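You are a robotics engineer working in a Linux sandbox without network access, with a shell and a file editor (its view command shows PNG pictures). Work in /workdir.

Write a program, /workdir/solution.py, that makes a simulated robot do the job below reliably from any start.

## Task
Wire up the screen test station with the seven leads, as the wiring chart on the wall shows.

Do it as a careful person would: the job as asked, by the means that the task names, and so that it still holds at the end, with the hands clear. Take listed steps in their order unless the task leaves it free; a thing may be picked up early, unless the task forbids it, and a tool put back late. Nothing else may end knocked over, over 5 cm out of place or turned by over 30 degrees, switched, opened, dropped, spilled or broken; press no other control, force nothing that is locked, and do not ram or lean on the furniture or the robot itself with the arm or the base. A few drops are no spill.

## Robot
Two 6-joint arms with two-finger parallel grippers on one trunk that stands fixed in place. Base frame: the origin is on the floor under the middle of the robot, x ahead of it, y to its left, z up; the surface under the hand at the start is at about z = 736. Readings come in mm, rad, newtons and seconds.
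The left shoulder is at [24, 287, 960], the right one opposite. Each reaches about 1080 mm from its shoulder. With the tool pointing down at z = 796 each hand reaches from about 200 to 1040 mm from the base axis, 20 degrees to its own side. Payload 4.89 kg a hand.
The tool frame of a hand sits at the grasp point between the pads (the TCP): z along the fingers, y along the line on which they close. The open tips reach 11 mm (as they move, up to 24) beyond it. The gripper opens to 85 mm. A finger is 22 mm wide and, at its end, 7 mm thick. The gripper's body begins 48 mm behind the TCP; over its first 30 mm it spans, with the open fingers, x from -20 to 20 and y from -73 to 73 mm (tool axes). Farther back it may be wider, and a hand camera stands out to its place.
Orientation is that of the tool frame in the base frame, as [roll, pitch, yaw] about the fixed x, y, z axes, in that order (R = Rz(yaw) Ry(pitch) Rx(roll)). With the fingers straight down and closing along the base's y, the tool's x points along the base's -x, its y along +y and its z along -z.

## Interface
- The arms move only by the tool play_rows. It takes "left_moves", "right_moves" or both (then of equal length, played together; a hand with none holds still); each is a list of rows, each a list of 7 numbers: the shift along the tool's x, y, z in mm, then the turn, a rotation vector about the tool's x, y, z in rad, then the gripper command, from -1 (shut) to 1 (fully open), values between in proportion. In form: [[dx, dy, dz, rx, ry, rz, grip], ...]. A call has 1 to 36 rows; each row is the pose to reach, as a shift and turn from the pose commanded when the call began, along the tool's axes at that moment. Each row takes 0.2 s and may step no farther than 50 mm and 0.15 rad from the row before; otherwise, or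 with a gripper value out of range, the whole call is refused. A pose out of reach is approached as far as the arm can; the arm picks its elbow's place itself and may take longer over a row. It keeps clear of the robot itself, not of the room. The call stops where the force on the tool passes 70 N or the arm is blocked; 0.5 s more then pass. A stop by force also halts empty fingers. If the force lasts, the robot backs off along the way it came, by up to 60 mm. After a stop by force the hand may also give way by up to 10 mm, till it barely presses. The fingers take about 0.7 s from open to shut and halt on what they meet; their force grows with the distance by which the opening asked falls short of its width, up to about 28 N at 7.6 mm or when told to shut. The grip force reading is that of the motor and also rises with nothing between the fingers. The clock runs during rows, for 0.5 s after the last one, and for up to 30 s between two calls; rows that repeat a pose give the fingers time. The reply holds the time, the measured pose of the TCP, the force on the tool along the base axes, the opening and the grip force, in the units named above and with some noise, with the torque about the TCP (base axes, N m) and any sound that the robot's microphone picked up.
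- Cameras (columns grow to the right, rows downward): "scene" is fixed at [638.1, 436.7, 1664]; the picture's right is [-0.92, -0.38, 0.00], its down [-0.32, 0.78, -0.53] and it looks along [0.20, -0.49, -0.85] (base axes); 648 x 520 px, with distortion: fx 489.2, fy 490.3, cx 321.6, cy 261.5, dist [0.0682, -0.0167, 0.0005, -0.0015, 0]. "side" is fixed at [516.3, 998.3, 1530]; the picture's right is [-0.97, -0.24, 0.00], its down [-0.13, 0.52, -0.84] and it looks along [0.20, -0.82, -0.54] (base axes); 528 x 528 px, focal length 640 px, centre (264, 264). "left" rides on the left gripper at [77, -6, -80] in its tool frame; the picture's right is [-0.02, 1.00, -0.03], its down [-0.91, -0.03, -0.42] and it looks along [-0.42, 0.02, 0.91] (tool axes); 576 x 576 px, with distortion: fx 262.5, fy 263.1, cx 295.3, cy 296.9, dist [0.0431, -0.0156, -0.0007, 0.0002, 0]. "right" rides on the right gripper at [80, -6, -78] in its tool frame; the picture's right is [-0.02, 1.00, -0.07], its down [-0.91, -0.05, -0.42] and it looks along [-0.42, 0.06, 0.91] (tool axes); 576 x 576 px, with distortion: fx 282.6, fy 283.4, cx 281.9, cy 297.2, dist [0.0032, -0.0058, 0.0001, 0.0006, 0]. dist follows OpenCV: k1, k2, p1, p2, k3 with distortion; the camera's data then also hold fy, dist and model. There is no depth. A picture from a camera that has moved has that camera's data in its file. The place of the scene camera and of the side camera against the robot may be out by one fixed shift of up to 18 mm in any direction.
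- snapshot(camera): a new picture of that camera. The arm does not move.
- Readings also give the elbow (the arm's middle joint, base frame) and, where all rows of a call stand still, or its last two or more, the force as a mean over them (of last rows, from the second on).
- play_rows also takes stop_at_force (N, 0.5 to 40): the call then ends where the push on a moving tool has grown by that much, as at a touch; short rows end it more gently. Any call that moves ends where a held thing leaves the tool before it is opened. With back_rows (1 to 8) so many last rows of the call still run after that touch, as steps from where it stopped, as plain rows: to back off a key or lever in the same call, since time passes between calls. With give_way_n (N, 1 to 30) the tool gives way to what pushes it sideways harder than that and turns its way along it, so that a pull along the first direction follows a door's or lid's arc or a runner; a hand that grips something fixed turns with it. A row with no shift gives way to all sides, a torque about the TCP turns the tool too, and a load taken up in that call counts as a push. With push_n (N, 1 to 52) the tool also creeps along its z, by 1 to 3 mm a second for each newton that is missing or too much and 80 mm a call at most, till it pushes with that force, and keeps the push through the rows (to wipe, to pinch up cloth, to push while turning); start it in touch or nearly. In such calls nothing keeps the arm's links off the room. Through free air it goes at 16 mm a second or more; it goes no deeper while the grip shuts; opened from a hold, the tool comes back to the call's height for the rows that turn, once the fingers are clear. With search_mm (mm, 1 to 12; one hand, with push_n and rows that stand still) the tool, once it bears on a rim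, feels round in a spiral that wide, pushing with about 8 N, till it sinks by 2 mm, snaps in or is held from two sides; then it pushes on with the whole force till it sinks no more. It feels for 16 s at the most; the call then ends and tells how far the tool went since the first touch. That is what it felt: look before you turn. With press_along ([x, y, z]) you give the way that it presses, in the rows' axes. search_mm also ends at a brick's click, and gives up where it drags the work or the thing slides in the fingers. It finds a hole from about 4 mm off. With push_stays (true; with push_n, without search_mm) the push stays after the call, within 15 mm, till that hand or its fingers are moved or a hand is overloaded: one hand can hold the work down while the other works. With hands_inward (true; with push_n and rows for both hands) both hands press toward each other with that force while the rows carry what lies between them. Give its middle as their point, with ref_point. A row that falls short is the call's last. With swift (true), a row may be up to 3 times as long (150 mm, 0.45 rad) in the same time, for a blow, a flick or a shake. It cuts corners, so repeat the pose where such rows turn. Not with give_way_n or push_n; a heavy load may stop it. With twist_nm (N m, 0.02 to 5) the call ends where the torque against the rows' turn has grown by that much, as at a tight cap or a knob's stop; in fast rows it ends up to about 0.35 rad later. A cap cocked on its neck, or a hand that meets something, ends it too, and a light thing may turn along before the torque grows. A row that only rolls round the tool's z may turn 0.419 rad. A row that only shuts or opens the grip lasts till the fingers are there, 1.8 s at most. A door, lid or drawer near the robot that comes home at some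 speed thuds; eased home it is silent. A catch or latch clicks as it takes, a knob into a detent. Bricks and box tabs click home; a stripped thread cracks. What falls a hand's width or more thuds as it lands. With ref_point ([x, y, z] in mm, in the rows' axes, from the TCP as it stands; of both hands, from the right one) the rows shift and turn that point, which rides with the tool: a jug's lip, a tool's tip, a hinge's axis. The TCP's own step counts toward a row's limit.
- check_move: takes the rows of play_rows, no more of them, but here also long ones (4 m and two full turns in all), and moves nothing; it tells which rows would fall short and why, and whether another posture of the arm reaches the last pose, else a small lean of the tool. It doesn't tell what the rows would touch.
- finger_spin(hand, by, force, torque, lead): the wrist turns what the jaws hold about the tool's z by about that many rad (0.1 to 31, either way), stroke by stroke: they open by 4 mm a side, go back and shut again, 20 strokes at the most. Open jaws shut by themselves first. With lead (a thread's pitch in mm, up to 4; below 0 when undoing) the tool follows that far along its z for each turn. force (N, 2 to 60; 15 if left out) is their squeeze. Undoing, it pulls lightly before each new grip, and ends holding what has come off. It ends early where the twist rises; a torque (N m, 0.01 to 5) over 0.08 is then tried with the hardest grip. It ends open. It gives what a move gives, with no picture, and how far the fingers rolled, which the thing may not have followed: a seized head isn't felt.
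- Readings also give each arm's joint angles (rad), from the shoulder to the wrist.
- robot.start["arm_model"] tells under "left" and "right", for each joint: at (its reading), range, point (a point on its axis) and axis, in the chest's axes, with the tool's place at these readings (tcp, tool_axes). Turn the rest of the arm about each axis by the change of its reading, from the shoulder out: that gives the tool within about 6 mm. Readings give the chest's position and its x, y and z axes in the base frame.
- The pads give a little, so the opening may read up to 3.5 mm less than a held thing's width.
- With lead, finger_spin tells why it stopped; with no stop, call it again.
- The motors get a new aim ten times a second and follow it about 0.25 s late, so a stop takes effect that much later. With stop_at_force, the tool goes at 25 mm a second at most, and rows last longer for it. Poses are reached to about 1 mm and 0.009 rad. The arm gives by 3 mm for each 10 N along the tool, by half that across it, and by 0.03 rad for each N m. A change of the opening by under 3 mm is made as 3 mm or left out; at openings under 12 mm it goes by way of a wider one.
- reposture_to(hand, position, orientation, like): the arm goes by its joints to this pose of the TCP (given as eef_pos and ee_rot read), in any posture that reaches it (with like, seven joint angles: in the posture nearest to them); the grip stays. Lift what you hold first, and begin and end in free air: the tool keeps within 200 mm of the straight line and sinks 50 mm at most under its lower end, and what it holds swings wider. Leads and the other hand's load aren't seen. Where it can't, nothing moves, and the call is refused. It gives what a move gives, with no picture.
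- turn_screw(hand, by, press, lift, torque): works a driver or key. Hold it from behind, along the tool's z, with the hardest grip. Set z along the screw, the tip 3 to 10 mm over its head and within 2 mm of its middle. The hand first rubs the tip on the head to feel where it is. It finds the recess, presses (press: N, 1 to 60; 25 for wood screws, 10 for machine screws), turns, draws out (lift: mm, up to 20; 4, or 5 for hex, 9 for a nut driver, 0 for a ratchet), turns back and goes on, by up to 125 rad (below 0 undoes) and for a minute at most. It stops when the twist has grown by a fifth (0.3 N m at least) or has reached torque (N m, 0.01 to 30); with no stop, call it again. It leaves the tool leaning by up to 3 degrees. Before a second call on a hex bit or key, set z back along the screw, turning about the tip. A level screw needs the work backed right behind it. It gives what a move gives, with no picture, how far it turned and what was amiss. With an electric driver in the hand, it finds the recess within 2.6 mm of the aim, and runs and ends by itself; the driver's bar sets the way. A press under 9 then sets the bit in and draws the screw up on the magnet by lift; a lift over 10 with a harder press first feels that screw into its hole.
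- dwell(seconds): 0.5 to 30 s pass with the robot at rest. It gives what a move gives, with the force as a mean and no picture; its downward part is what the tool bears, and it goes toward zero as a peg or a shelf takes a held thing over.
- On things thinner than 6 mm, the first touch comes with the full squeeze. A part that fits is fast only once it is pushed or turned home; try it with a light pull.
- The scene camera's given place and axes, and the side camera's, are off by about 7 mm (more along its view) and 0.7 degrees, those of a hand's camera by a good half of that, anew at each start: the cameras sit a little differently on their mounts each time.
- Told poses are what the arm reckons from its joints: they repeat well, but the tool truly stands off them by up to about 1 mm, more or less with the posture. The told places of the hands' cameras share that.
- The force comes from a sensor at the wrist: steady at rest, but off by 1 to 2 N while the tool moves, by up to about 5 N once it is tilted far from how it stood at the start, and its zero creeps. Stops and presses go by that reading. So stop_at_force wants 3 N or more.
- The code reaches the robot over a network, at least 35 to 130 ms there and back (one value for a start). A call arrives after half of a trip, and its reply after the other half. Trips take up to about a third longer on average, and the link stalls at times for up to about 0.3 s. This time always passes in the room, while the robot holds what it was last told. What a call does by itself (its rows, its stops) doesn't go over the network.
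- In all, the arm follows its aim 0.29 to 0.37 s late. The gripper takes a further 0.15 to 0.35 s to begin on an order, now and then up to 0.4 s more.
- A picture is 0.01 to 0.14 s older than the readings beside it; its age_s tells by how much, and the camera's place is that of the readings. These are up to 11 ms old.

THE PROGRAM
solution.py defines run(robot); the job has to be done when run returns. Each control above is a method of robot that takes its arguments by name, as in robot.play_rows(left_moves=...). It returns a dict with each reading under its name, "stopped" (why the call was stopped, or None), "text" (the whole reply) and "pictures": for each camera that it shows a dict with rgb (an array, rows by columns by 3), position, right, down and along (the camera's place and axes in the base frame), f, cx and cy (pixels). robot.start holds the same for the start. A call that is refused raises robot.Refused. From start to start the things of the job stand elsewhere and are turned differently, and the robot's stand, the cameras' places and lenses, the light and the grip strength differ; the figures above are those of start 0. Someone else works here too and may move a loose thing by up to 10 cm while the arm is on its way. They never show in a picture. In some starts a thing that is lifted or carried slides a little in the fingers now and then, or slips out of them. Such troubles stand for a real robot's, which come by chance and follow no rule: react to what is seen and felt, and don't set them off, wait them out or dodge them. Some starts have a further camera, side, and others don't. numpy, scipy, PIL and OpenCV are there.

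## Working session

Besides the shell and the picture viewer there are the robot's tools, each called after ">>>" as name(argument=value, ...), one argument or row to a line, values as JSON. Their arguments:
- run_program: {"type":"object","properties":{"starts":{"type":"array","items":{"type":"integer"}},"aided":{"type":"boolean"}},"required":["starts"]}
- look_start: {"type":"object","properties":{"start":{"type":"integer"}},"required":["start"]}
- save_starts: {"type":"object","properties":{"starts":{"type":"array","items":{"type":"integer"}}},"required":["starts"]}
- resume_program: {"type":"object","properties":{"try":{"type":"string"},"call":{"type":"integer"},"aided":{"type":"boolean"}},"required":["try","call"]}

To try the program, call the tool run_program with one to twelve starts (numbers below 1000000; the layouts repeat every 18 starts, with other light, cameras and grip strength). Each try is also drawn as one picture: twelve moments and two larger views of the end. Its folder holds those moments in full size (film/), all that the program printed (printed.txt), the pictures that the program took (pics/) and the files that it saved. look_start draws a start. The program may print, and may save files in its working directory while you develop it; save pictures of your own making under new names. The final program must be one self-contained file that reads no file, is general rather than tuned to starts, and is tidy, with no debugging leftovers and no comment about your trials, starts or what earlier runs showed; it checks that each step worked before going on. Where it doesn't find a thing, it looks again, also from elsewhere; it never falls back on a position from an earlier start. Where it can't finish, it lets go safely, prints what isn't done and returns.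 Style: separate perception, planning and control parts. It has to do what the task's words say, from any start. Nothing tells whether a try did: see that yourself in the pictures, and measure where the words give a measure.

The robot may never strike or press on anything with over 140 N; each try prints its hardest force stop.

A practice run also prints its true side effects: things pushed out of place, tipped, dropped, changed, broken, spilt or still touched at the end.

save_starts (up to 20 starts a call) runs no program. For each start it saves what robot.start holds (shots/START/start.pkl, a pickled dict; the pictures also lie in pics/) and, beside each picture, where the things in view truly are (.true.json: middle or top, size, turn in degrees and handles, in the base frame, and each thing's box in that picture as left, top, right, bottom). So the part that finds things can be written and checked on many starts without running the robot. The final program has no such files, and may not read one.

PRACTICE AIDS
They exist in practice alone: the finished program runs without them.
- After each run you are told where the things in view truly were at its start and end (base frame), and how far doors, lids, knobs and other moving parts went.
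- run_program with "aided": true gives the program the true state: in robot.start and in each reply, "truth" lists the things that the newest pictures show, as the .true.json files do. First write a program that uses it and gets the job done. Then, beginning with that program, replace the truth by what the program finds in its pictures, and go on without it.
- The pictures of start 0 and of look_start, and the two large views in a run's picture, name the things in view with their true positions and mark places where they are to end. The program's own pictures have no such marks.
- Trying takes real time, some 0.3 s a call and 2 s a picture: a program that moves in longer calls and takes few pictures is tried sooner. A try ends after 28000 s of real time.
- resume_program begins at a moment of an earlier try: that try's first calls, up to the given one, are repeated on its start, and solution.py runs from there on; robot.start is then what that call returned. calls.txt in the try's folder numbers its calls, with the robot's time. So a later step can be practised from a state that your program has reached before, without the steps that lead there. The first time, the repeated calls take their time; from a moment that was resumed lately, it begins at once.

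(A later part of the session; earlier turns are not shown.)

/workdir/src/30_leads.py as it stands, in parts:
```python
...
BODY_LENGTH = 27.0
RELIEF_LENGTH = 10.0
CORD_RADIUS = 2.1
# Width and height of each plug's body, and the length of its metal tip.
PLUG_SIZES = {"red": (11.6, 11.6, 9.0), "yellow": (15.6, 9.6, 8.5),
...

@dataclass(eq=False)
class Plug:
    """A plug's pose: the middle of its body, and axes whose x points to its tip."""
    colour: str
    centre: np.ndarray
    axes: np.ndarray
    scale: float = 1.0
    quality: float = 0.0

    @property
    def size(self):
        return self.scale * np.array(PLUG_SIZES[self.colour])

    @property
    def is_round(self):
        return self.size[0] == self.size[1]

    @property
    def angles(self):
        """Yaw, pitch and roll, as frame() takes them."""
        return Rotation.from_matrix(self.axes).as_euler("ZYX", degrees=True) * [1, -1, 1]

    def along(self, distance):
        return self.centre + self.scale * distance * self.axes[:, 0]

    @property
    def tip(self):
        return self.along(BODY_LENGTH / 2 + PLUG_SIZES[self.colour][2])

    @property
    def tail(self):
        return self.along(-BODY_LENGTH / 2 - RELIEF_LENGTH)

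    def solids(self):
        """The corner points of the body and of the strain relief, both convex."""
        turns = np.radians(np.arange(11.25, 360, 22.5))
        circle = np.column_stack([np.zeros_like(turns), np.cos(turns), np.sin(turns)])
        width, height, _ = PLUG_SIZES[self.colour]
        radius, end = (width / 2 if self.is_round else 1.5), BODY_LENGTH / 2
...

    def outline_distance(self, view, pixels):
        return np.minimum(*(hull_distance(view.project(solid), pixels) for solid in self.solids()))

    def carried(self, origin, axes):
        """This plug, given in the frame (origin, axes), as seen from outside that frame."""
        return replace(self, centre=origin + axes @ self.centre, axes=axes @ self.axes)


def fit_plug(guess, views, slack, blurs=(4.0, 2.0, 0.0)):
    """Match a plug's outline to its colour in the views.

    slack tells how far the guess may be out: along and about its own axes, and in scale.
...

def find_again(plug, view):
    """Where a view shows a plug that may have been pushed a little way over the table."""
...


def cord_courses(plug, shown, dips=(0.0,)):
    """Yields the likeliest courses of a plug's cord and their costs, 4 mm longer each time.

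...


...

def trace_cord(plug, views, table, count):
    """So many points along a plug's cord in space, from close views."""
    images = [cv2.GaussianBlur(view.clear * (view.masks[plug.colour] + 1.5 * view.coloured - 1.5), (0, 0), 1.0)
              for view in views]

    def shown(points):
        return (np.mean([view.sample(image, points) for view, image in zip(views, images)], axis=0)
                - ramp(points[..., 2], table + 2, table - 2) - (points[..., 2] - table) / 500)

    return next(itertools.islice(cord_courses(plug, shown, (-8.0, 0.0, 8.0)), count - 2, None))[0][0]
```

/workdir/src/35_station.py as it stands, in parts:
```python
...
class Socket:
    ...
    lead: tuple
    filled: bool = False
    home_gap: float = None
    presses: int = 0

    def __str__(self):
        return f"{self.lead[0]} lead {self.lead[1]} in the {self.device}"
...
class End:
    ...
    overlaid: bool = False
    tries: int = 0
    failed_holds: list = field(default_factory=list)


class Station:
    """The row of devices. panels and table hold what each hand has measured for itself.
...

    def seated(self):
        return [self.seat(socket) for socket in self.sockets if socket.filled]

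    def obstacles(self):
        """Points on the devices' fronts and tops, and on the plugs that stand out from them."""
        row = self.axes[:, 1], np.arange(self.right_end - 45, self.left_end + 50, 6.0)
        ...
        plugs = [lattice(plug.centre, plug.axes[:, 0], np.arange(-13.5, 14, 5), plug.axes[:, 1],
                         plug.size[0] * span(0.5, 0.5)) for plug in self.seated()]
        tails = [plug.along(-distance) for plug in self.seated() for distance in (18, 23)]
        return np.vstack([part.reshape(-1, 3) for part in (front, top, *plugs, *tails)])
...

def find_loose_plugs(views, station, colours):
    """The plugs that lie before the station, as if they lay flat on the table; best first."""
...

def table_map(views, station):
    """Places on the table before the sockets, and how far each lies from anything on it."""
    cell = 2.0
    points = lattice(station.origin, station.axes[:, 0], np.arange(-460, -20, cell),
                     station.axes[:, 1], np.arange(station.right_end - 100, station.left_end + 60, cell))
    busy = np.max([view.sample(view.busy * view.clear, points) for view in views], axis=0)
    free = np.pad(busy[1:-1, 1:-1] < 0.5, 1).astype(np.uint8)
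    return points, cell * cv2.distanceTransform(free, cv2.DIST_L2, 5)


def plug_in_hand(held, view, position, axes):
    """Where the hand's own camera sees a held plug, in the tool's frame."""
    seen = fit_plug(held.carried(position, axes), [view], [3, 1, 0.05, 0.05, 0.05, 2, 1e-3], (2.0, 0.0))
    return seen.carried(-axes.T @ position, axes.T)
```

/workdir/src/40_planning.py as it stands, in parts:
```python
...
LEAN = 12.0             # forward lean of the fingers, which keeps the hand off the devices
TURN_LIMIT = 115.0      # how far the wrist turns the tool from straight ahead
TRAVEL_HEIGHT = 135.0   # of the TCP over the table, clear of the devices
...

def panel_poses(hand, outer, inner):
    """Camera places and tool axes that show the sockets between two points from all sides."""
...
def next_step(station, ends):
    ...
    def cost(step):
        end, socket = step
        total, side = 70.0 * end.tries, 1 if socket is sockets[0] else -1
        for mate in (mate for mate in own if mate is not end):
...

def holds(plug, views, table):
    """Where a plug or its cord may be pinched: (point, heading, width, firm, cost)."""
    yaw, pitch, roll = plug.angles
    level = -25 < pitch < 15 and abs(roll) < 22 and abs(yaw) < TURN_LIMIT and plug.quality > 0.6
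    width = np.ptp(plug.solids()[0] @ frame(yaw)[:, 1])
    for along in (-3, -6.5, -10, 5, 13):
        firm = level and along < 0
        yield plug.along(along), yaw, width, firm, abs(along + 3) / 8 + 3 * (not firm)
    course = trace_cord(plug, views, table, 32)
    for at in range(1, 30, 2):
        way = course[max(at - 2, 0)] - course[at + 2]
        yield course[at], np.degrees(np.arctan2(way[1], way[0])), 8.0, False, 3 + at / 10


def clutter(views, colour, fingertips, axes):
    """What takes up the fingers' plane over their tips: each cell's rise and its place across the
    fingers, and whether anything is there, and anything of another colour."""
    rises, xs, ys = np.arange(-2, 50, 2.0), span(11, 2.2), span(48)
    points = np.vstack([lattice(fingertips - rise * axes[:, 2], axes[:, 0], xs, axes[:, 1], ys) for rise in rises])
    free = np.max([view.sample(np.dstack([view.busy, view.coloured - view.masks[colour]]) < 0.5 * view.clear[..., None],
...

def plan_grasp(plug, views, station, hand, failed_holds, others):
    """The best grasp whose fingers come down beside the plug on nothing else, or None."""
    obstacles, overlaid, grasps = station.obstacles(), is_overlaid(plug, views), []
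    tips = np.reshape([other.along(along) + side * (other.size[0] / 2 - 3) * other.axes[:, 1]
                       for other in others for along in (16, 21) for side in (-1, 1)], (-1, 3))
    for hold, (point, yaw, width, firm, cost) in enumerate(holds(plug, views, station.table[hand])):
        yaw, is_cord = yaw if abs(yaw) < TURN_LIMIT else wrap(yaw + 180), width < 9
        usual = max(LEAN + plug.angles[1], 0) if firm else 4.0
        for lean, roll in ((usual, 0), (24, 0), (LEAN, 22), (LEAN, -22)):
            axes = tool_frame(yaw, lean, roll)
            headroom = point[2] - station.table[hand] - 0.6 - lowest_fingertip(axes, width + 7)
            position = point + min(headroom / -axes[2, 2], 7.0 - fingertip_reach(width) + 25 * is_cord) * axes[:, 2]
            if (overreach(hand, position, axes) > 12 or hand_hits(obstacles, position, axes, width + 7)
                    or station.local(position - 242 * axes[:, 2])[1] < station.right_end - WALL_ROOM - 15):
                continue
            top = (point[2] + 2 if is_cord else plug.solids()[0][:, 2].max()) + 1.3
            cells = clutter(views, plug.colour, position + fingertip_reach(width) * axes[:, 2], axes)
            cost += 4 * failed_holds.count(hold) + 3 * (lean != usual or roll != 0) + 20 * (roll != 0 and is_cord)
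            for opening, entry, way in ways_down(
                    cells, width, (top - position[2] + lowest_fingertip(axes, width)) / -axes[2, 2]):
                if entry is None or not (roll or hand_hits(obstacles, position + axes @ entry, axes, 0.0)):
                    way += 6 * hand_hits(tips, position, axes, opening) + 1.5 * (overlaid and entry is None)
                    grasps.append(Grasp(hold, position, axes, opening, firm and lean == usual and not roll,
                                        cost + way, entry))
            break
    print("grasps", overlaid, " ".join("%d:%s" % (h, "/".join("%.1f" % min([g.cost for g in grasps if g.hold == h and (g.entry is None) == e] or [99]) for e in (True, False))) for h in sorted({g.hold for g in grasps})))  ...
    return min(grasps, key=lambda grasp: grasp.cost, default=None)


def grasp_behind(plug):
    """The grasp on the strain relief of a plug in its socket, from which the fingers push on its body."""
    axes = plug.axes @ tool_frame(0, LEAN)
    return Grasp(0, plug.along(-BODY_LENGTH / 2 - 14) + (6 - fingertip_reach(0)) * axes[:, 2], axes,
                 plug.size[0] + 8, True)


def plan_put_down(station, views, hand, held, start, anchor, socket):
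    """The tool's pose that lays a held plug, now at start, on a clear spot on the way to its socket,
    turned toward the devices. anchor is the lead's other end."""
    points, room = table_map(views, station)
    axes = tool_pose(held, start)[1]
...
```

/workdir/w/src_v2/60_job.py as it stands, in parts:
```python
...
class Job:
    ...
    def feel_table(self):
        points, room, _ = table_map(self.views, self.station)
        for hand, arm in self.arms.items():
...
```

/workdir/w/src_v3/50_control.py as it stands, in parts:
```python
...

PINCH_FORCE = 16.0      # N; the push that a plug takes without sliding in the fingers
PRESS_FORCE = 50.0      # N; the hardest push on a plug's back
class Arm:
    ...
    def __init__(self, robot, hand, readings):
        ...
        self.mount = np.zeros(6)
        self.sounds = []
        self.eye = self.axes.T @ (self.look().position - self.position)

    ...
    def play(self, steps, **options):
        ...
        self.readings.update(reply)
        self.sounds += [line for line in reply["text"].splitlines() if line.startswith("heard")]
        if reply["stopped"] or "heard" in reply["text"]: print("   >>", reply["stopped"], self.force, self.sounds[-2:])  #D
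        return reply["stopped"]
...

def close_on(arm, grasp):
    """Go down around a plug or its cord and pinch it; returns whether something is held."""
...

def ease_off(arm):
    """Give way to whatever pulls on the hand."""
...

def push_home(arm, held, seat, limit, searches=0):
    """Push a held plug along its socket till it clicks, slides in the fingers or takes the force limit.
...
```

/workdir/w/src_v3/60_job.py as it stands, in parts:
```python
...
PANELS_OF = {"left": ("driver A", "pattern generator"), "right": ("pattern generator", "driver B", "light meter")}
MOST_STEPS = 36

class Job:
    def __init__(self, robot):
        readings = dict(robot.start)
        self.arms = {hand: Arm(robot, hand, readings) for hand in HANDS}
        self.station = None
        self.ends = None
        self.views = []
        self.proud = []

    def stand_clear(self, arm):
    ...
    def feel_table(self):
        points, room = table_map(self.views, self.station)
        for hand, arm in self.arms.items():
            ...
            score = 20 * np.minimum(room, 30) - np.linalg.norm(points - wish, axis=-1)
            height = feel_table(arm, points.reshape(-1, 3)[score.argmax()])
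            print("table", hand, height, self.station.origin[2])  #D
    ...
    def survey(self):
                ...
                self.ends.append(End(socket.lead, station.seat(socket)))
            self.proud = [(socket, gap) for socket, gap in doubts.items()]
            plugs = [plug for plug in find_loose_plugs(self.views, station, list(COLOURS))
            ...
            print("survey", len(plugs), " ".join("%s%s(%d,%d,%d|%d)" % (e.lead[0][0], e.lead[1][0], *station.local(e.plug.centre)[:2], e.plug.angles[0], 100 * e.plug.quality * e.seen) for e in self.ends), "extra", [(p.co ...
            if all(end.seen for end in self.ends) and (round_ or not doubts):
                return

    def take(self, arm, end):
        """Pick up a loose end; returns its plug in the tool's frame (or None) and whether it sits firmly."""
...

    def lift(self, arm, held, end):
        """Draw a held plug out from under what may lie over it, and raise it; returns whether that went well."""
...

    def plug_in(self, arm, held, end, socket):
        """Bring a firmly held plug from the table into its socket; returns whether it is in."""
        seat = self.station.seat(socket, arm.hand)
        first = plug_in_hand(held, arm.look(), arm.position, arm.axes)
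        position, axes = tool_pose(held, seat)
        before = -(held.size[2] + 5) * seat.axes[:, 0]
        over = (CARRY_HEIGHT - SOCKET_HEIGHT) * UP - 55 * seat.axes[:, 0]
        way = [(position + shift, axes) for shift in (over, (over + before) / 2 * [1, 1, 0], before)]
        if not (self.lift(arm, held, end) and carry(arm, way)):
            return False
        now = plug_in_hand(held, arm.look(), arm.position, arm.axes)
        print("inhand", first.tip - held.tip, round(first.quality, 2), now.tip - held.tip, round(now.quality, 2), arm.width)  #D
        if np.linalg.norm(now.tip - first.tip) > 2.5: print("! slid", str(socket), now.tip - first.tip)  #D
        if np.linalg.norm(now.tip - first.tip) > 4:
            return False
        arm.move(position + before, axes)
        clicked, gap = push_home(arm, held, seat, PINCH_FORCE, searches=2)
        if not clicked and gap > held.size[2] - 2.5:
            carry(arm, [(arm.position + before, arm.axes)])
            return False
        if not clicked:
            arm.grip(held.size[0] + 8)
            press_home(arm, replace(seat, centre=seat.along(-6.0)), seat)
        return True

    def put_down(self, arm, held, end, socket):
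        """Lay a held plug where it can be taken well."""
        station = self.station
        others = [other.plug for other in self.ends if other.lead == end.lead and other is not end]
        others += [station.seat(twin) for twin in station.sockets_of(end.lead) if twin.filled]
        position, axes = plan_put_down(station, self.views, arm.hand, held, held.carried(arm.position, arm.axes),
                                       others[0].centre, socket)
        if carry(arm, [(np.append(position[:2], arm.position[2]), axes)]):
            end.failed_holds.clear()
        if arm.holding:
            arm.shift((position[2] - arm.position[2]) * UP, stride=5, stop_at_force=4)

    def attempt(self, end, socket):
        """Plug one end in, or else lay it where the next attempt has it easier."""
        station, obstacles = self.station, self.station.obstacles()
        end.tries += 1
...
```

```bash
cd /workdir/w && python3 - <<'E'
from ed import *
cut('30_leads.py','def find_again(','def cord_courses(','''def find_drift(marks, heading, colour, view):
    """How a thing with these points on it has been pushed over the table, likeliest across its heading.

    Returns (origin, axes): a point p of it now lies at origin + axes @ p.
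    """
    evidence, middle = view.clear * (view.masks[colour] + view.coloured - 1), marks.mean(axis=0)
    shifts, turns = lattice(np.zeros(3), [1, 0, 0], span(14, 2), [0, 1, 0], span(24)).reshape(-1, 3), span(30, 6)
    scores = [view.sample(evidence, middle + (marks - middle) @ frame(turn).T + shifts[:, None] @ frame(heading).T)
              .mean(axis=1) - np.linalg.norm(shifts / [40, 100, 1], axis=1) - abs(turn) / 400 for turn in turns]
    turn, shift = np.unravel_index(np.argmax(scores), np.shape(scores))
    return middle + frame(heading) @ shifts[shift] - frame(turns[turn]) @ middle, frame(turns[turn])


''')
cut('30_leads.py','def trace_cord(',None,'''def trace_cord(plug, views, table, count):
    """So many points along a plug's cord in space, from close views, and how well each is seen."""
    disc = cv2.getStructuringElement(cv2.MORPH_ELLIPSE, (11, 11))
    thin = [cv2.morphologyEx(view.masks[plug.colour], cv2.MORPH_TOPHAT, disc) for view in views]
    images = [cv2.GaussianBlur(view.clear * (own + 1.5 * view.coloured - 1.5), (0, 0), 1.0)
              for view, own in zip(views, thin)]

    def shown(points):
        return (np.mean([view.sample(image, points) for view, image in zip(views, images)], axis=0)
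                - ramp(points[..., 2], table + 2, table - 2) - (points[..., 2] - table) / 500)

    courses, _ = next(itertools.islice(cord_courses(plug, shown, (-8.0, 0.0, 8.0)), count - 2, None))
    return courses[0], shown(courses[:1])[0]
''')

# ---- station
sub('35_station.py','''    filled: bool = False
    home_gap: float = None
    presses: int = 0
''','''    filled: bool = False
    clicked: bool = False
    home_gap: float = None
    presses: int = 0
''','''    tries: int = 0
    failed_holds: list = field(default_factory=list)
''','''    tries: int = 0
    hardship: float = 0.0
    failed_holds: list = field(default_factory=list)
    bad_places: list = field(default_factory=list)
''','''def find_loose_plugs(''','''def measure_stuck_plug(seat, views):
    """The pose of a plug that sticks in its socket, part of the way in and maybe askew."""
    guesses = [replace(seat, centre=seat.along(BODY_LENGTH / 2) - (BODY_LENGTH / 2 + 4) * axes[:, 0], axes=axes)
               for axes in (seat.axes @ frame(yaw, pitch) for pitch in (0, 10, 20) for yaw in (0, -10, 10))]
    return fit_plug(max(guesses, key=lambda guess: coverage(guess, views)), views, [3, 1.5, 1.5, 5, 6, 6, 1e-3],
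                    (2.0, 0.0))


def find_loose_plugs(''')
cut('35_station.py','def table_map(','def plug_in_hand(','''def table_map(views, station):
    """Places on the table before the sockets, and how far each lies from anything on or over the table,
    and from what lies on it."""
    cell = 2.0
    points = lattice(station.point(0, 0, 3), station.axes[:, 0], np.arange(-460, -20, cell),
                     station.axes[:, 1], np.arange(station.right_end - 100, station.left_end + 60, cell))
    busy = np.max([view.sample(view.busy * view.clear, points) for view in views], axis=0) > 0.5
    bare = np.max([view.sample((1 - view.busy) * view.clear, points) for view in views], axis=0) > 0.8
    return points, *(cell * cv2.distanceTransform(np.uint8(np.pad(free[1:-1, 1:-1], 1)), cv2.DIST_L2, 5)
                     for free in (~busy, ~busy | bare))


''')
sub('35_station.py','''[view], [3, 1, 0.05, 0.05, 0.05, 2, 1e-3], (2.0, 0.0))''','''[view], [4, 1, 0.05, 0.05, 0.05, 2, 1e-3])''')

# ---- planning
cut('40_planning.py','@dataclass\nclass Grasp','def panel_poses(','''@dataclass
class Hold:
    """A place to pinch, so far from a plug's middle toward its tip. marks are points on what is pinched."""
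    along: float
    point: np.ndarray
    heading: float
    width: float
    top: float
    marks: np.ndarray
    firm: bool = False

    @property
    def on_cord(self):
        return self.along < -BODY_LENGTH / 2


@dataclass
class Grasp:
    """A pose of the tool around a plug or its cord. Only a firm one serves to plug in.

    With an entry (a shift in the tool's axes) the fingers come down there, shut, and push
    the cords that hang over the plug aside before they open.
    """
    position: np.ndarray
    axes: np.ndarray
    opening: float
    hold: Hold = None
    firm: bool = False
    cost: float = 0.0
    entry: np.ndarray = None

    def carried(self, origin, axes):
        """This grasp, moved along with its thing."""
        return replace(self, position=origin + axes @ self.position, axes=axes @ self.axes,
                       hold=replace(self.hold, marks=origin + self.hold.marks @ axes.T))


''')
sub('40_planning.py','total, side = 70.0 * end.tries, 1','total, side = 70.0 * end.tries + 30.0 * end.hardship, 1')
cut('40_planning.py','def holds(','def clutter(','''def holds(plug, views, table):
    """The places where a plug or its cord may be pinched."""
    yaw, pitch, roll = plug.angles
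    level = -35 < pitch < 15 and abs(roll) < 22 and abs(yaw) < TURN_LIMIT and plug.quality > 0.6
    body, relief = plug.solids()
    for along in (-3, -6.5, -10, 5, 13):
        yield Hold(along, plug.along(along), yaw, np.ptp(body @ frame(yaw)[:, 1]), body[:, 2].max(),
                   np.vstack([body, relief, (body + plug.centre) / 2]), level and along < 0)
    course, seen = trace_cord(plug, views, table, 36)
    for at in range(1, 30, 2):
        near, far = (slice(max(at - count, 0), at + count + 1) for count in (3, 6))
        way = course[near][0] - course[near][-1]
        heading = np.degrees(np.arctan2(way[1], way[0]))
        if seen[near].mean() > 0.2:
            yield Hold(-BODY_LENGTH / 2 - RELIEF_LENGTH - 4 * at, course[at], heading, 8.0, course[near, 2].max() + 3,
                       np.vstack([course[far] + aside * frame(heading)[:, 1] for aside in (-1.5, 0, 1.5)]))


''')
cut('40_planning.py','def plan_grasp(',None,'''def plan_grasp(plug, views, station, hand, failed_holds, others):
    """The best grasp whose fingers come down beside the plug on nothing else, or None."""
    obstacles, overlaid, pitch, grasps = station.obstacles(), is_overlaid(plug, views), plug.angles[1], []
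    tips = np.reshape([other.along(along) + side * (other.size[0] / 2 - 3) * other.axes[:, 1]
                       for other in others for along in (16, 21) for side in (-1, 1)], (-1, 3))
    for hold in holds(plug, views, station.table[hand]):
        yaw = hold.heading if abs(hold.heading) < TURN_LIMIT else wrap(hold.heading + 180)
        usual = np.clip(0, LEAN + pitch, MOST_LEAN + pitch) if hold.firm else 4.0
        for lean, roll in ((usual, 0), (MOST_LEAN, 0), (LEAN, 22), (LEAN, -22)):
            axes, reach = tool_frame(yaw, lean, roll), fingertip_reach(hold.width)
            headroom = hold.point[2] - station.table[hand] - 0.6 - lowest_fingertip(axes, hold.width + 7)
            position = hold.point + min(headroom / -axes[2, 2], 7.0 + 4 * hold.on_cord - reach) * axes[:, 2]
            if (overreach(hand, position, axes) > 12 or hand_hits(obstacles, position, axes, hold.width + 7)
                    or station.local(position - 242 * axes[:, 2])[1] < station.right_end - WALL_ROOM - 15):
                continue
            firm = hold.firm and not roll and (lean == usual or not plug.is_round and pitch > -5)
            cost = (min(abs(hold.along + 3) / 8, abs(hold.along) / 40 + 1) + 6 * (not firm)
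                    + 4 * failed_holds.count(hold.along) + 1.5 * (lean != usual) + (roll != 0) * (2 + 20 * hold.on_cord))
            cells = clutter(views, plug.colour, position + reach * axes[:, 2], axes)
            top = (hold.top + 1.3 - position[2] + lowest_fingertip(axes, hold.width)) / -axes[2, 2]
            for opening, entry, way in ways_down(cells, hold.width, top):
                if entry is None or not (roll or hand_hits(obstacles, position + axes @ entry, axes, 0.0)):
                    way += 6 * hand_hits(tips, position, axes, opening) + 1.5 * (overlaid and entry is None)
                    grasps.append(Grasp(position, axes, opening, hold, firm, cost + way, entry))
            break
    print("grasps", overlaid, " ".join("%d:%s" % (h, "/".join("%.1f" % min([g.cost for g in grasps if g.hold.along == h and (g.entry is None) == e] or [99]) for e in (True, False))) for h in dict.fromkeys(g.hold.along for g in grasps)))  #D
    return min(grasps, key=lambda grasp: grasp.cost, default=None)


def grasp_behind(plug):
    """The grasp on the strain relief of a plug in its socket, from which the fingers push on its body."""
    yaw, pitch, _ = plug.angles
    axes = tool_frame(yaw, max(pitch, 0) + 2)
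    return Grasp(plug.along(-BODY_LENGTH / 2 - 13.5) + (11 - fingertip_reach(0)) * axes[:, 2], axes, plug.size[0] + 8)


def plan_put_down(station, views, hand, held, start, end, anchor, socket):
    """The tool's pose that lays an end's plug, now held at start, on a clear spot on the way to its socket,
    turned toward the devices. anchor is the lead's other end."""
    points, room, floor_room = table_map(views, station)
    axes = tool_pose(held, start)[1]
    yaw, _, roll = start.angles
    tool_yaw = np.degrees(np.arctan2(-axes[0, 1], axes[1, 1]))
    turn = np.clip(tool_yaw + np.clip(yaw, -25, 25) - yaw, -TURN_LIMIT, TURN_LIMIT) - tool_yaw
    tip_over = 0.0 if start.is_round or abs(roll) < 40 else -40.0 * np.sign(roll)
    axes = frame(yaw + turn, 0, tip_over) @ frame(-yaw) @ tool_frame(tool_yaw, 8.0)
    positions = points - axes @ held.centre
    positions[..., 2] = station.table[hand] + lowest_fingertip(axes, held.size[0] + 7) + 1.5

    def distance(place):
        return np.linalg.norm((points - place)[..., :2], axis=-1)

    ahead, left, _ = np.moveaxis(station.local(points), -1, 0)
    cost = (4 * np.maximum(24 - room, 0) + 5 * np.maximum(28 - floor_room, 0)
            + 5 * np.maximum(distance(anchor) - CORD_SLACK, 0) + 2 * np.maximum(60 - distance(anchor), 0)
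            + 50 * np.maximum(overreach(hand, positions, axes), 0)
            + sum(70 * ramp(distance(place), 50, 20) for place in end.bad_places)
            + 0.6 * distance(start.centre) + 3 * np.maximum(ahead + 90, 0) + 0.5 * np.maximum(-110 - ahead, 0)
            + 5 * np.maximum(station.local(positions)[..., 0] + 80, 0)
            + (0.3 if hand in station.hands(socket) else 1.0) * np.abs(left - station.lane(socket)))
    print("park", station.local(points.reshape(-1, 3)[cost.argmin()]), room.ravel()[cost.argmin()], floor_room.ravel()[cost.argmin()], round(turn), tip_over)  #D
    return positions.reshape(-1, 3)[cost.argmin()], axes
''')
sub('40_planning.py','TURN_LIMIT = 115.0 ','MOST_LEAN = 24.0        # of the fingers against a plug, beyond which the camera would meet the cords\nTURN_LIMIT = 115.0 ')
sub('30_leads.py','CORD_RADIUS = 2.1\n','')

# ---- control
sub('50_control.py','PINCH_FORCE = 16.0','PINCH_FORCE = 19.0',
'        self.sounds = []\n','        self.clicks = 0\n',
'''        self.sounds += [line for line in reply["text"].splitlines() if line.startswith("heard")]
''','''        self.clicks += any(sound in str(reply.get("heard")) for sound in ("snap", "click"))
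''','self.sounds[-2:]','reply.get("heard")')
cut('50_control.py','def close_on(','def ease_off(','''def part_cords(arm, grasp):
    """Come down at the entry, sweep aside what hangs over the thing to take, and open; False if that is stopped."""
    way = [(grasp.position + grasp.axes @ (grasp.entry * [1, share, 1]), grasp.axes) for share in (1, 1, 1, 0)]
    if arm.follow(way, stride=5, stop_at_force=5):
        print("! parting stopped", arm.axes.T @ (arm.position - grasp.position), grasp.entry)  #D
        return False
    arm.grip(grasp.opening)
    print("parted", grasp.entry, arm.force)  #D
    return True


def close_on(arm, grasp):
    """Go down around a plug or its cord and pinch it; returns whether something is held."""
    arm.move(grasp.position, grasp.axes, stride=5, stop_at_force=5)
    print("down", arm.axes.T @ (arm.position - grasp.position), arm.force, "opening %.1f/%.1f" % (arm.width, grasp.opening))  #D
    if np.linalg.norm(grasp.position - arm.position) < 4.5:
        arm.grip(0.0)
    return arm.holding


''')
cut('50_control.py','def push_home(',None,'''def relax(arm, idle):
    """Take the load off a plug that is held in its socket; idle is the force reading without load."""
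    for _ in range(7):
        load = arm.force - idle
        if np.linalg.norm(load) > 3.5:
            arm.shift(load * min(0.2, 6 / np.linalg.norm(load)), rest=0)


def push_in(arm, held, seat):
    """Push a pinched plug along its socket till it clicks or the pinch takes no more; feel for the
    opening if it meets the rim. Returns whether the plug has gone in, if only part of the way."""
    idle, clicks, searches, extra = arm.force, arm.clicks, 2, 2
    for _ in range(50):
        error = seat.axes.T @ (seat.tip - held.carried(arm.position, arm.axes).tip)
        push, *sideways = seat.axes.T @ (idle - arm.force)
        clicked = arm.clicks > clicks
        inside = clicked or error[0] < held.size[2] - 2.5
        print("   push", -error, seat.axes.T @ (arm.force - idle), arm.width, clicked)  #D
        extra -= clicked
        if push > 11 and searches and not inside:
            searches -= 1
            arm.play([(np.zeros(3), np.zeros(3))] * 5, push_n=16, search_mm=5,
                     press_along=[float(part) for part in arm.axes.T @ seat.axes[:, 0]])
            print("searched", held.colour, [l for l in arm.readings["text"].splitlines() if "first touch" in l])  #D
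        elif extra < 0 or push > PINCH_FORCE or error[0] < -1.5 or not arm.holding:
            break
        else:
            steer = -0.1 * (sideways - np.clip(sideways, -3, 3))
            if error[0] > held.size[2] + 1.5 and push < 2:
                steer = 0.6 * error[1:]
            arm.shift(seat.axes @ [1.5 if push < 14 else 1.0, *steer], rest=0)
    relax(arm, idle)
    print("   rest", seat.axes.T @ (held.carried(arm.position, arm.axes).tip - seat.tip), seat.axes.T @ (arm.force - idle))  #D
    if arm.clicks == clicks: print("! no click", held.colour, error, round(push))  #D
    return inside


def press_home(arm, plug, seat):
    """Straighten a plug that sticks in its socket, held just behind its body, and push on its back till it
    clicks. The hand is kept on the socket's axis, and rocks the plug if it jams."""
    held, idle, clicks = plug.seen_from(arm.position, arm.axes), arm.force, arm.clicks
    home, axes = tool_pose(held, seat)
    arm.move(home + (plug.tip - seat.tip) @ seat.axes[:, 0] * seat.axes[:, 0], axes, stride=2, stop_at_force=12)
    aims = [(0, 0), (0, 1.5), (0, -1.5), (1.5, 0), (-1.5, 0), (0, 3), (0, -3)]
    for _ in range(45):
        error, push = seat.axes.T @ (home - arm.position), (idle - arm.force) @ seat.axes[:, 0]
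        print("   push", -error, seat.axes.T @ (arm.force - idle), arm.width, arm.clicks > clicks)  #D
        if push > PRESS_FORCE:
            del aims[0]
        if arm.clicks > clicks or not aims or error[0] < -8 or not arm.holding:
            break
        arm.shift(seat.axes @ [1.5 * (push <= PRESS_FORCE), *0.8 * (error[1:] + aims[0])], rest=0)
    relax(arm, idle)
    print("   rest", seat.axes.T @ (arm.position - home), seat.axes.T @ (arm.force - idle))  #D
    print("! pressed", arm.clicks > clicks, -error, round(push), arm.width)  #D
''')
sub('30_leads.py','''        return replace(self, centre=origin + axes @ self.centre, axes=axes @ self.axes)
''','''        return replace(self, centre=origin + axes @ self.centre, axes=axes @ self.axes)

    def seen_from(self, origin, axes):
        """This plug in the frame (origin, axes)."""
        return self.carried(-axes.T @ origin, axes.T)
''')
sub('35_station.py','seen.carried(-axes.T @ position, axes.T)','seen.seen_from(position, axes)')
E
```

```text
(no output)
```

```bash
cd /workdir/w && python3 - <<'E'
from ed import *
sub('35_station.py','[3, 1.5, 1.5, 5, 6, 6, 1e-3],\n                    (2.0, 0.0))','[3, 1.5, 1.5, 1e-3, 6, 6, 1e-3],\n                    (2.0, 0.0))')
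sub('60_job.py','MOST_STEPS = 36','MOST_STEPS = 80\nMOST_PRESSES = 3',
'''        readings = dict(robot.start)
''','''        readings = dict(robot.start)
        self.robot = robot
''','        self.proud = []\n','        self.proud = []\n',
'points, room = table_map(self.views, self.station)','points, room, _ = table_map(self.views, self.station)',
'points.reshape(-1, 3)[score.argmax()])','np.append(points.reshape(-1, 3)[score.argmax(), :2], self.station.origin[2]))',
'self.proud = [(socket, gap) for socket, gap in doubts.items()]','self.proud = list(doubts)',
'''            if all(end.seen for end in self.ends) and (round_ or not doubts):''',
'''            if all(end.seen for end in self.ends) and (round_ or not doubts):''')
cut('60_job.py','    def take(','    def lift(','''    def study(self, arm, end):
        """Look closely at a loose end; returns the views, its plug (or None) and the best grasp (or None)."""
        station = self.station
        views = [arm.look_from(*pose) for pose in close_poses(station, arm.hand, end.plug)]
        plug = measure_plug(end.plug, views, station)
        if plug is None:
            print("! no plug", end.lead)  #D
            return views, None, None
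        others = [other.plug for other in self.ends
                  if other.seen and other is not end and np.linalg.norm((other.plug.centre - plug.centre)[:2]) > 8]
        grasp = plan_grasp(plug, views, station, arm.hand, end.failed_holds, others)
        print("plug" if grasp else "! no grasp", station.local(plug.centre), plug.angles, round(plug.quality, 2), *(("hold", grasp.hold.along, grasp.firm, round(grasp.cost, 1), grasp.entry) if grasp else ()))  #D
        return views, plug, grasp

    def follow_drift(self, arm, plug, grasp):
        """Keep the open fingers over a thing that the parted cords drag along; returns plug and grasp as they are then."""
        for _ in range(3):
            drift = find_drift(grasp.hold.marks, grasp.hold.heading, plug.colour, arm.look())
            moved = grasp.carried(*drift)
            print("drift", grasp.axes.T @ (moved.position - grasp.position), round(np.degrees(np.arcsin(drift[1][1, 0]))))  #D
            if (np.abs((moved.hold.marks - grasp.hold.marks) @ grasp.axes[:, :2] / [5, 1.8]).max() < 1
                    or hand_hits(self.station.obstacles(), moved.position, moved.axes, moved.opening)):
                break
            plug, grasp = plug.carried(*drift), moved
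            arm.move(grasp.position + grasp.entry[2] * grasp.axes[:, 2], grasp.axes, stride=5, stop_at_force=5)
        return plug, grasp

    def take(self, arm, end, views, plug, grasp):
        """Pick up a loose end; returns its plug in the tool's frame (or None) and whether it sits firmly."""
        end.overlaid = is_overlaid(plug, views) or not grasp.firm
        hover(arm, grasp)
        view = arm.look()
        if coverage(plug, [view]) < min(coverage(plug, views) - 0.3, 0.55):
            print("! moved", end.lead, coverage(plug, [view]))  #D
            return None, False
        plug = settle_plug(plug, views + [view], self.station.table[arm.hand])
        clear = grasp.entry is None or part_cords(arm, grasp)
        if clear and grasp.entry is not None:
            plug, grasp = self.follow_drift(arm, plug, grasp)
        if not (clear and close_on(arm, grasp)):
            print("! missed", end.lead, grasp.hold.along, arm.width)  #D
            end.failed_holds.append(grasp.hold.along)
            return None, False
        held = plug.seen_from(arm.position, arm.axes)
        firm = grasp.firm and abs(arm.width - plug.size[0]) < 1.5
        print("held", held.centre, "width %.1f/%.1f" % (arm.width, plug.size[0]), firm)  #D
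        if grasp.cost > 11 or firm != grasp.firm: print("! rough", end.lead, grasp.hold.along, round(grasp.cost, 1), arm.width)  #D
        if firm:
            pitch = np.degrees(np.arcsin(-held.axes[2, 0]))
            held = replace(held, centre=held.centre * [1, 0, 1], axes=tool_frame() @ frame(0, pitch))
        return held, firm

''')
cut('60_job.py','    def plug_in(',None,'''    def plug_in(self, arm, held, end, socket):
        """Bring a firmly held plug from the table into its socket; returns whether it is in."""
        seat = self.station.seat(socket, arm.hand)
        first = plug_in_hand(held, arm.look(), arm.position, arm.axes)
        offset = (first.tip - held.tip) @ held.axes[:, 0]
        held = replace(held, centre=held.along(offset - np.clip(offset, -1, 1)))
        position, axes = tool_pose(held, seat)
        before = -(held.size[2] + 5) * seat.axes[:, 0]
        over = (CARRY_HEIGHT - SOCKET_HEIGHT) * UP - 55 * seat.axes[:, 0]
        way = [(position + shift, axes) for shift in (over, (over + before) / 2 * [1, 1, 0], before)]
        if held.centre[0] > 1.5: print("! too far forward", held.centre)  #D
        if held.centre[0] > 1.5 or not (self.lift(arm, held, end) and carry(arm, way)):
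            return False
        now = plug_in_hand(held, arm.look(), arm.position, arm.axes)
        print("inhand", first.tip - held.tip, round(first.quality, 2), now.tip - held.tip, round(now.quality, 2), arm.width)  #D
        if np.linalg.norm(now.tip - first.tip) > 3.2: print("! slid", str(socket), now.tip - first.tip)  #D
        if np.linalg.norm(now.tip - first.tip) > 4:
            return False
        arm.move(position + before, axes)
        if push_in(arm, held, seat):
            return True
        carry(arm, [(arm.position + before, arm.axes)])
        return False

    def put_down(self, arm, held, end, socket):
        """Lay a held plug where it can be taken well."""
        station = self.station
        others = [other.plug for other in self.ends if other.lead == end.lead and other is not end]
        others += [station.seat(twin) for twin in station.sockets_of(end.lead) if twin.filled]
        end.bad_places.append(end.plug.centre)
        position, axes = plan_put_down(station, self.views, arm.hand, held, held.carried(arm.position, arm.axes),
                                       end, others[0].centre, socket)
        if carry(arm, [(np.append(position[:2], arm.position[2]), axes)]):
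            end.failed_holds.clear()
        if arm.holding:
            arm.shift((position[2] - arm.position[2]) * UP, stride=5, stop_at_force=4)

    def attempt(self, end, socket):
        """Plug one end in, or else lay it where the next attempt has it easier.
        An end that proves hard to take is left for a moment, since its mate may be easier."""
        station, obstacles = self.station, self.station.obstacles()
        arm = self.arms[best_hand(station, end.plug, socket)]
        print("STEP", end.lead, station.local(end.plug.centre), "->", socket.device, arm.hand)  #D
        views, plug, grasp = self.study(arm, end)
        known, end.hardship = end.hardship, grasp.cost if grasp else 30.0
        if end.hardship > known + 4 and sum(other.seen and other.lead == end.lead for other in self.ends) > 1:
            print("deferred")  #D
            return
        end.tries, clicks = end.tries + 1, arm.clicks
        if grasp is None:
            return
        held, firm = self.take(arm, end, views, plug, grasp)
        if (firm and arm.hand in station.hands(socket) and stretch(arm.hand, station.seat(socket)) < 10
                and self.plug_in(arm, held, end, socket)):
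            socket.filled, socket.home_gap, socket.presses = True, None, 0
            self.ends.remove(end)
        elif held:
            if arm.holding:
                self.lift(arm, held, end)
            if arm.holding:
                self.put_down(arm, held, end, socket)
            end.plug, end.hardship = held.carried(arm.position, arm.axes), 0.0
        let_go(arm, obstacles, station.origin[2] + TRAVEL_HEIGHT)
        socket.clicked = arm.clicks > clicks

    def press(self, socket):
        """Push a plug home that is only part of the way in."""
        station = self.station
        arm = self.arms[best_hand(station, station.seat(socket), socket)]
        print("! STEP press", str(socket), arm.hand)  #D
        seat, clicks = station.seat(socket, arm.hand), arm.clicks
        socket.home_gap, socket.presses = None, socket.presses + 1
        plug = measure_stuck_plug(seat, [arm.look_from(*pose) for pose in close_poses(station, arm.hand, seat)])
        print("! stuck", seat.axes.T @ (plug.along(13.5) - seat.along(13.5)), plug.angles - seat.angles, round(plug.quality, 2))  #D
        grasp = grasp_behind(plug)
        hover(arm, grasp)
        if close_on(arm, grasp):
            press_home(arm, plug, seat)
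        let_go(arm, station.obstacles(but=socket), station.origin[2] + TRAVEL_HEIGHT)
        socket.clicked |= arm.clicks > clicks

    def step(self):
        """Do the next thing that is due; returns False if nothing is."""
        stuck = [socket for socket in self.unfinished() if socket.filled and socket.presses < MOST_PRESSES]
        if stuck:
            self.press(stuck[0])
        elif any(end.seen for end in self.ends):
            self.attempt(*next_step(self.station, self.ends))
        else:
            return False
        return True

    def unfinished(self):
        return [socket for socket in self.station.sockets
                if not (socket.filled and socket.clicked) or socket in self.proud]

    def work(self):
        for arm in self.arms.values():
            self.stand_clear(arm)
        self.find_station()
        if self.station is None:
            return
        print("EXACT", ({h: a.mount.tolist() for h, a in self.arms.items()}, {h: {n: (p.middle.tolist(), float(p.yaw), float(p.scale)) for n, p in P.items()} for h, P in self.station.panels.items()}))  #D
        self.survey()
        self.feel_table()
        for _ in range(MOST_STEPS):
            if not self.step():
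                print("! steps", _)  #D
                return
            self.survey()

    def report(self):
        if self.station is None:
            print("Not done: the station's sockets were not found, so no lead is plugged in.")
        elif self.unfinished():
            print("Not done:", "; ".join(map(str, self.unfinished())))
        else:
            print("All seven leads are plugged in as the chart shows.")


def run(robot):
    job = Job(robot)
    job.work()
    job.report()
''')
sub('35_station.py','''    def seated(self):
        return [self.seat(socket) for socket in self.sockets if socket.filled]

    def obstacles(self):
        """Points on the devices' fronts and tops, and on the plugs that stand out from them."""''','''    def seated(self, but=None):
        return [self.seat(socket) for socket in self.sockets if socket.filled and socket is not but]

    def obstacles(self, but=None):
        """Points on the devices' fronts and tops, and on the plugs in all sockets but the one named."""''',
'for plug in self.seated()]\n        tails','for plug in self.seated(but)]\n        tails','for plug in self.seated() for distance','for plug in self.seated(but) for distance')
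E
python3 build.py; cat > t14.py <<'E'
from r import *
import io,contextlib,time
ims=[]
for run,n,run2,k in (('10/4',521,'14/4',1),('10/10',703,'13/10',2)):
    R=Run(run); t=[t for m,t in R.find('STEP') if m==n][0]
    m=re.match(r"STEP \('(\w+)'.*?\[(.*?)\].* (\w+)$",t)
    st=R.at(n); I=[k for k in R.snaps if k>n][:3]; V=[R.view(k) for k in I]; hand=R.L[I[0]][1]['camera']
    p=measure_plug(Plug(m[1],st.point(*map(float,m[2].split()[:2]),7),np.eye(3)),V,st)
    g=plan_grasp(p,V,st,hand,[],[]); print([t for i,t in R.find('plug') if i>n][0])
    R2=Run(run2); w=R2.view(k); pos,ax,wd=state(R2.L,k,hand)
    h=min(holds(p,V,st.table[hand]),key=lambda h:np.linalg.norm((ax.T@(h.point-pos))[:2]))
    t0=time.time(); o,A=find_drift(h.marks,h.heading,p.colour,w); print(h.along,ax.T@(o+A@h.point-h.point),np.degrees(A[1,0]),time.time()-t0)
    im=np.ascontiguousarray(cv2.resize(np.clip(w.rgb*190,0,255).astype(np.uint8),None,fx=2,fy=2))
    for q in w.project(o+h.marks@A.T): cv2.circle(im,tuple(np.rint(q*2+.5).astype(int)),1,(255,0,255),-1)
    ims.append(cv2.getRectSubPix(im,(450,450),tuple(map(float,w.project(h.point)*2)))[::-1,::-1])
grid(ims,2,'o.png')
E
python3 t14.py
```

```text
guess 2 [(8.1, -17, 0.93), (8.0, -19, 0.93), (8.6, 27, 0.87), (7.1, -51, 0.65), (8.7, 36, 0.82)]
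grasps False -3:24.3/2.3 -6:25.5/4.2 -10:28.4/5.4 5:32.3/8.6 13:39.9/8.9 -27:62.0/19.5 -35:71.4/30.7 -43:69.7/34.4 -51:73.7/39.0 -59:69.3/46.0 -67:73.2/59.9 -75:73.1/55.8 -83:73.3/53.9 -91:93.0/88.5 -99:129.2/89.5 -107:163.2/53.2 -115:152.7/47.1 -123:111.6/61.9 -131:71.6/62.2 -139:49.4/37.5
plug [-106.2   83.5    8.1] [-15.6   0.  -16.9] 0.93 hold 0 True 2.3 [  0.   22.  -15.3]
-3 [ -9.7 -14.    2.2] 0.0 0.0719447135925293
guess 2 [(6.2, 0, 0.92)]
grasps False -10:45.3/99.0 5:63.0/99.0 -27:91.4/64.1 -35:87.0/54.0 -43:56.3/34.4 -51:46.5/20.8 -59:42.1/11.5 -67:40.0/9.5 -75:38.0/9.7 -83:36.0/10.1 -91:55.9/10.3 -99:74.5/10.5 -107:74.9/10.7 -115:65.9/11.9 -123:59.5/13.5 -131:45.8/14.9 -139:33.6/16.5
plug [ -22.4 -299.3    6.2] [-20.9   0.9  -0. ] 0.92 hold 10 False 4.9 [  0.  -20.   -8.3]
-67.5 [ 1.2 12.1 -0. ] -5.989039784224798 0.013095617294311523
```

View /workdir/w/o.png

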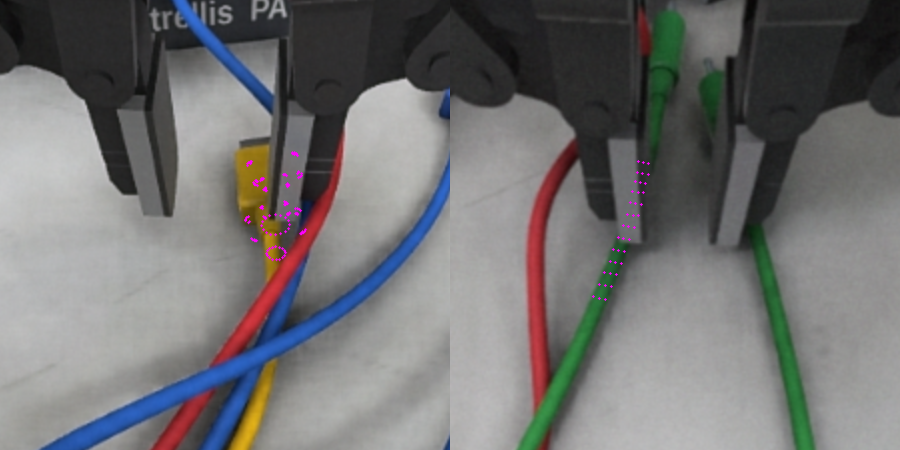

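```bash
cd /workdir/w && python3 - <<'E'
from ed import *
sub('40_planning.py','''    body, relief = plug.solids()
    for along in (-3, -6.5, -10, 5, 13):
        yield Hold(along, plug.along(along), yaw, np.ptp(body @ frame(yaw)[:, 1]), body[:, 2].max(),
                   np.vstack([body, relief, (body + plug.centre) / 2]), level and along < 0)
''','''    body = plug.solids()[0]
    for along in (-3, -6.5, -10, 5, 13):
        yield Hold(along, plug.along(along), yaw, np.ptp(body @ frame(yaw)[:, 1]), body[:, 2].max(), plug.marks(),
                   level and along < 0)
''')
sub('30_leads.py','''    def outline_distance(''','''    def marks(self):
        """Points spread through the body and along the strain relief."""
        width, height, _ = PLUG_SIZES[self.colour]
        points = [*itertools.product(span(12, 4), width * span(0.44, 0.22), (-0.35 * height, 0.35 * height)),
                  *itertools.product(np.arange(-28, -15, 3), span(1.7, 1.7), [0])]
        return self.centre + self.scale * np.array(points) @ self.axes.T

    def outline_distance(''')
E
python3 build.py; sed -i 's/np.degrees(A\[1,0\]),/np.degrees(A[1,0]),p.centre,o+A@p.centre,/' t14.py; python3 t14.py | grep -v "^g"
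```

```text
plug [-106.2   83.5    8.1] [-15.6   0.  -16.9] 0.93 hold 0 True 2.3 [  0.   22.  -15.3]
-3 [ -7.8 -11.9   1.7] 5.989039784224798 [676.7  66.4 747.2] [681.2  53.1 747.2] 0.02661609649658203
plug [ -22.4 -299.3    6.2] [-20.9   0.9  -0. ] 0.92 hold 10 False 4.9 [  0.  -20.   -8.3]
-67.5 [ 1.2 12.1 -0. ] -5.989039784224798 [ 786.9 -219.1  755.7] [ 788.4 -214.   755.7] 0.013810396194458008
```

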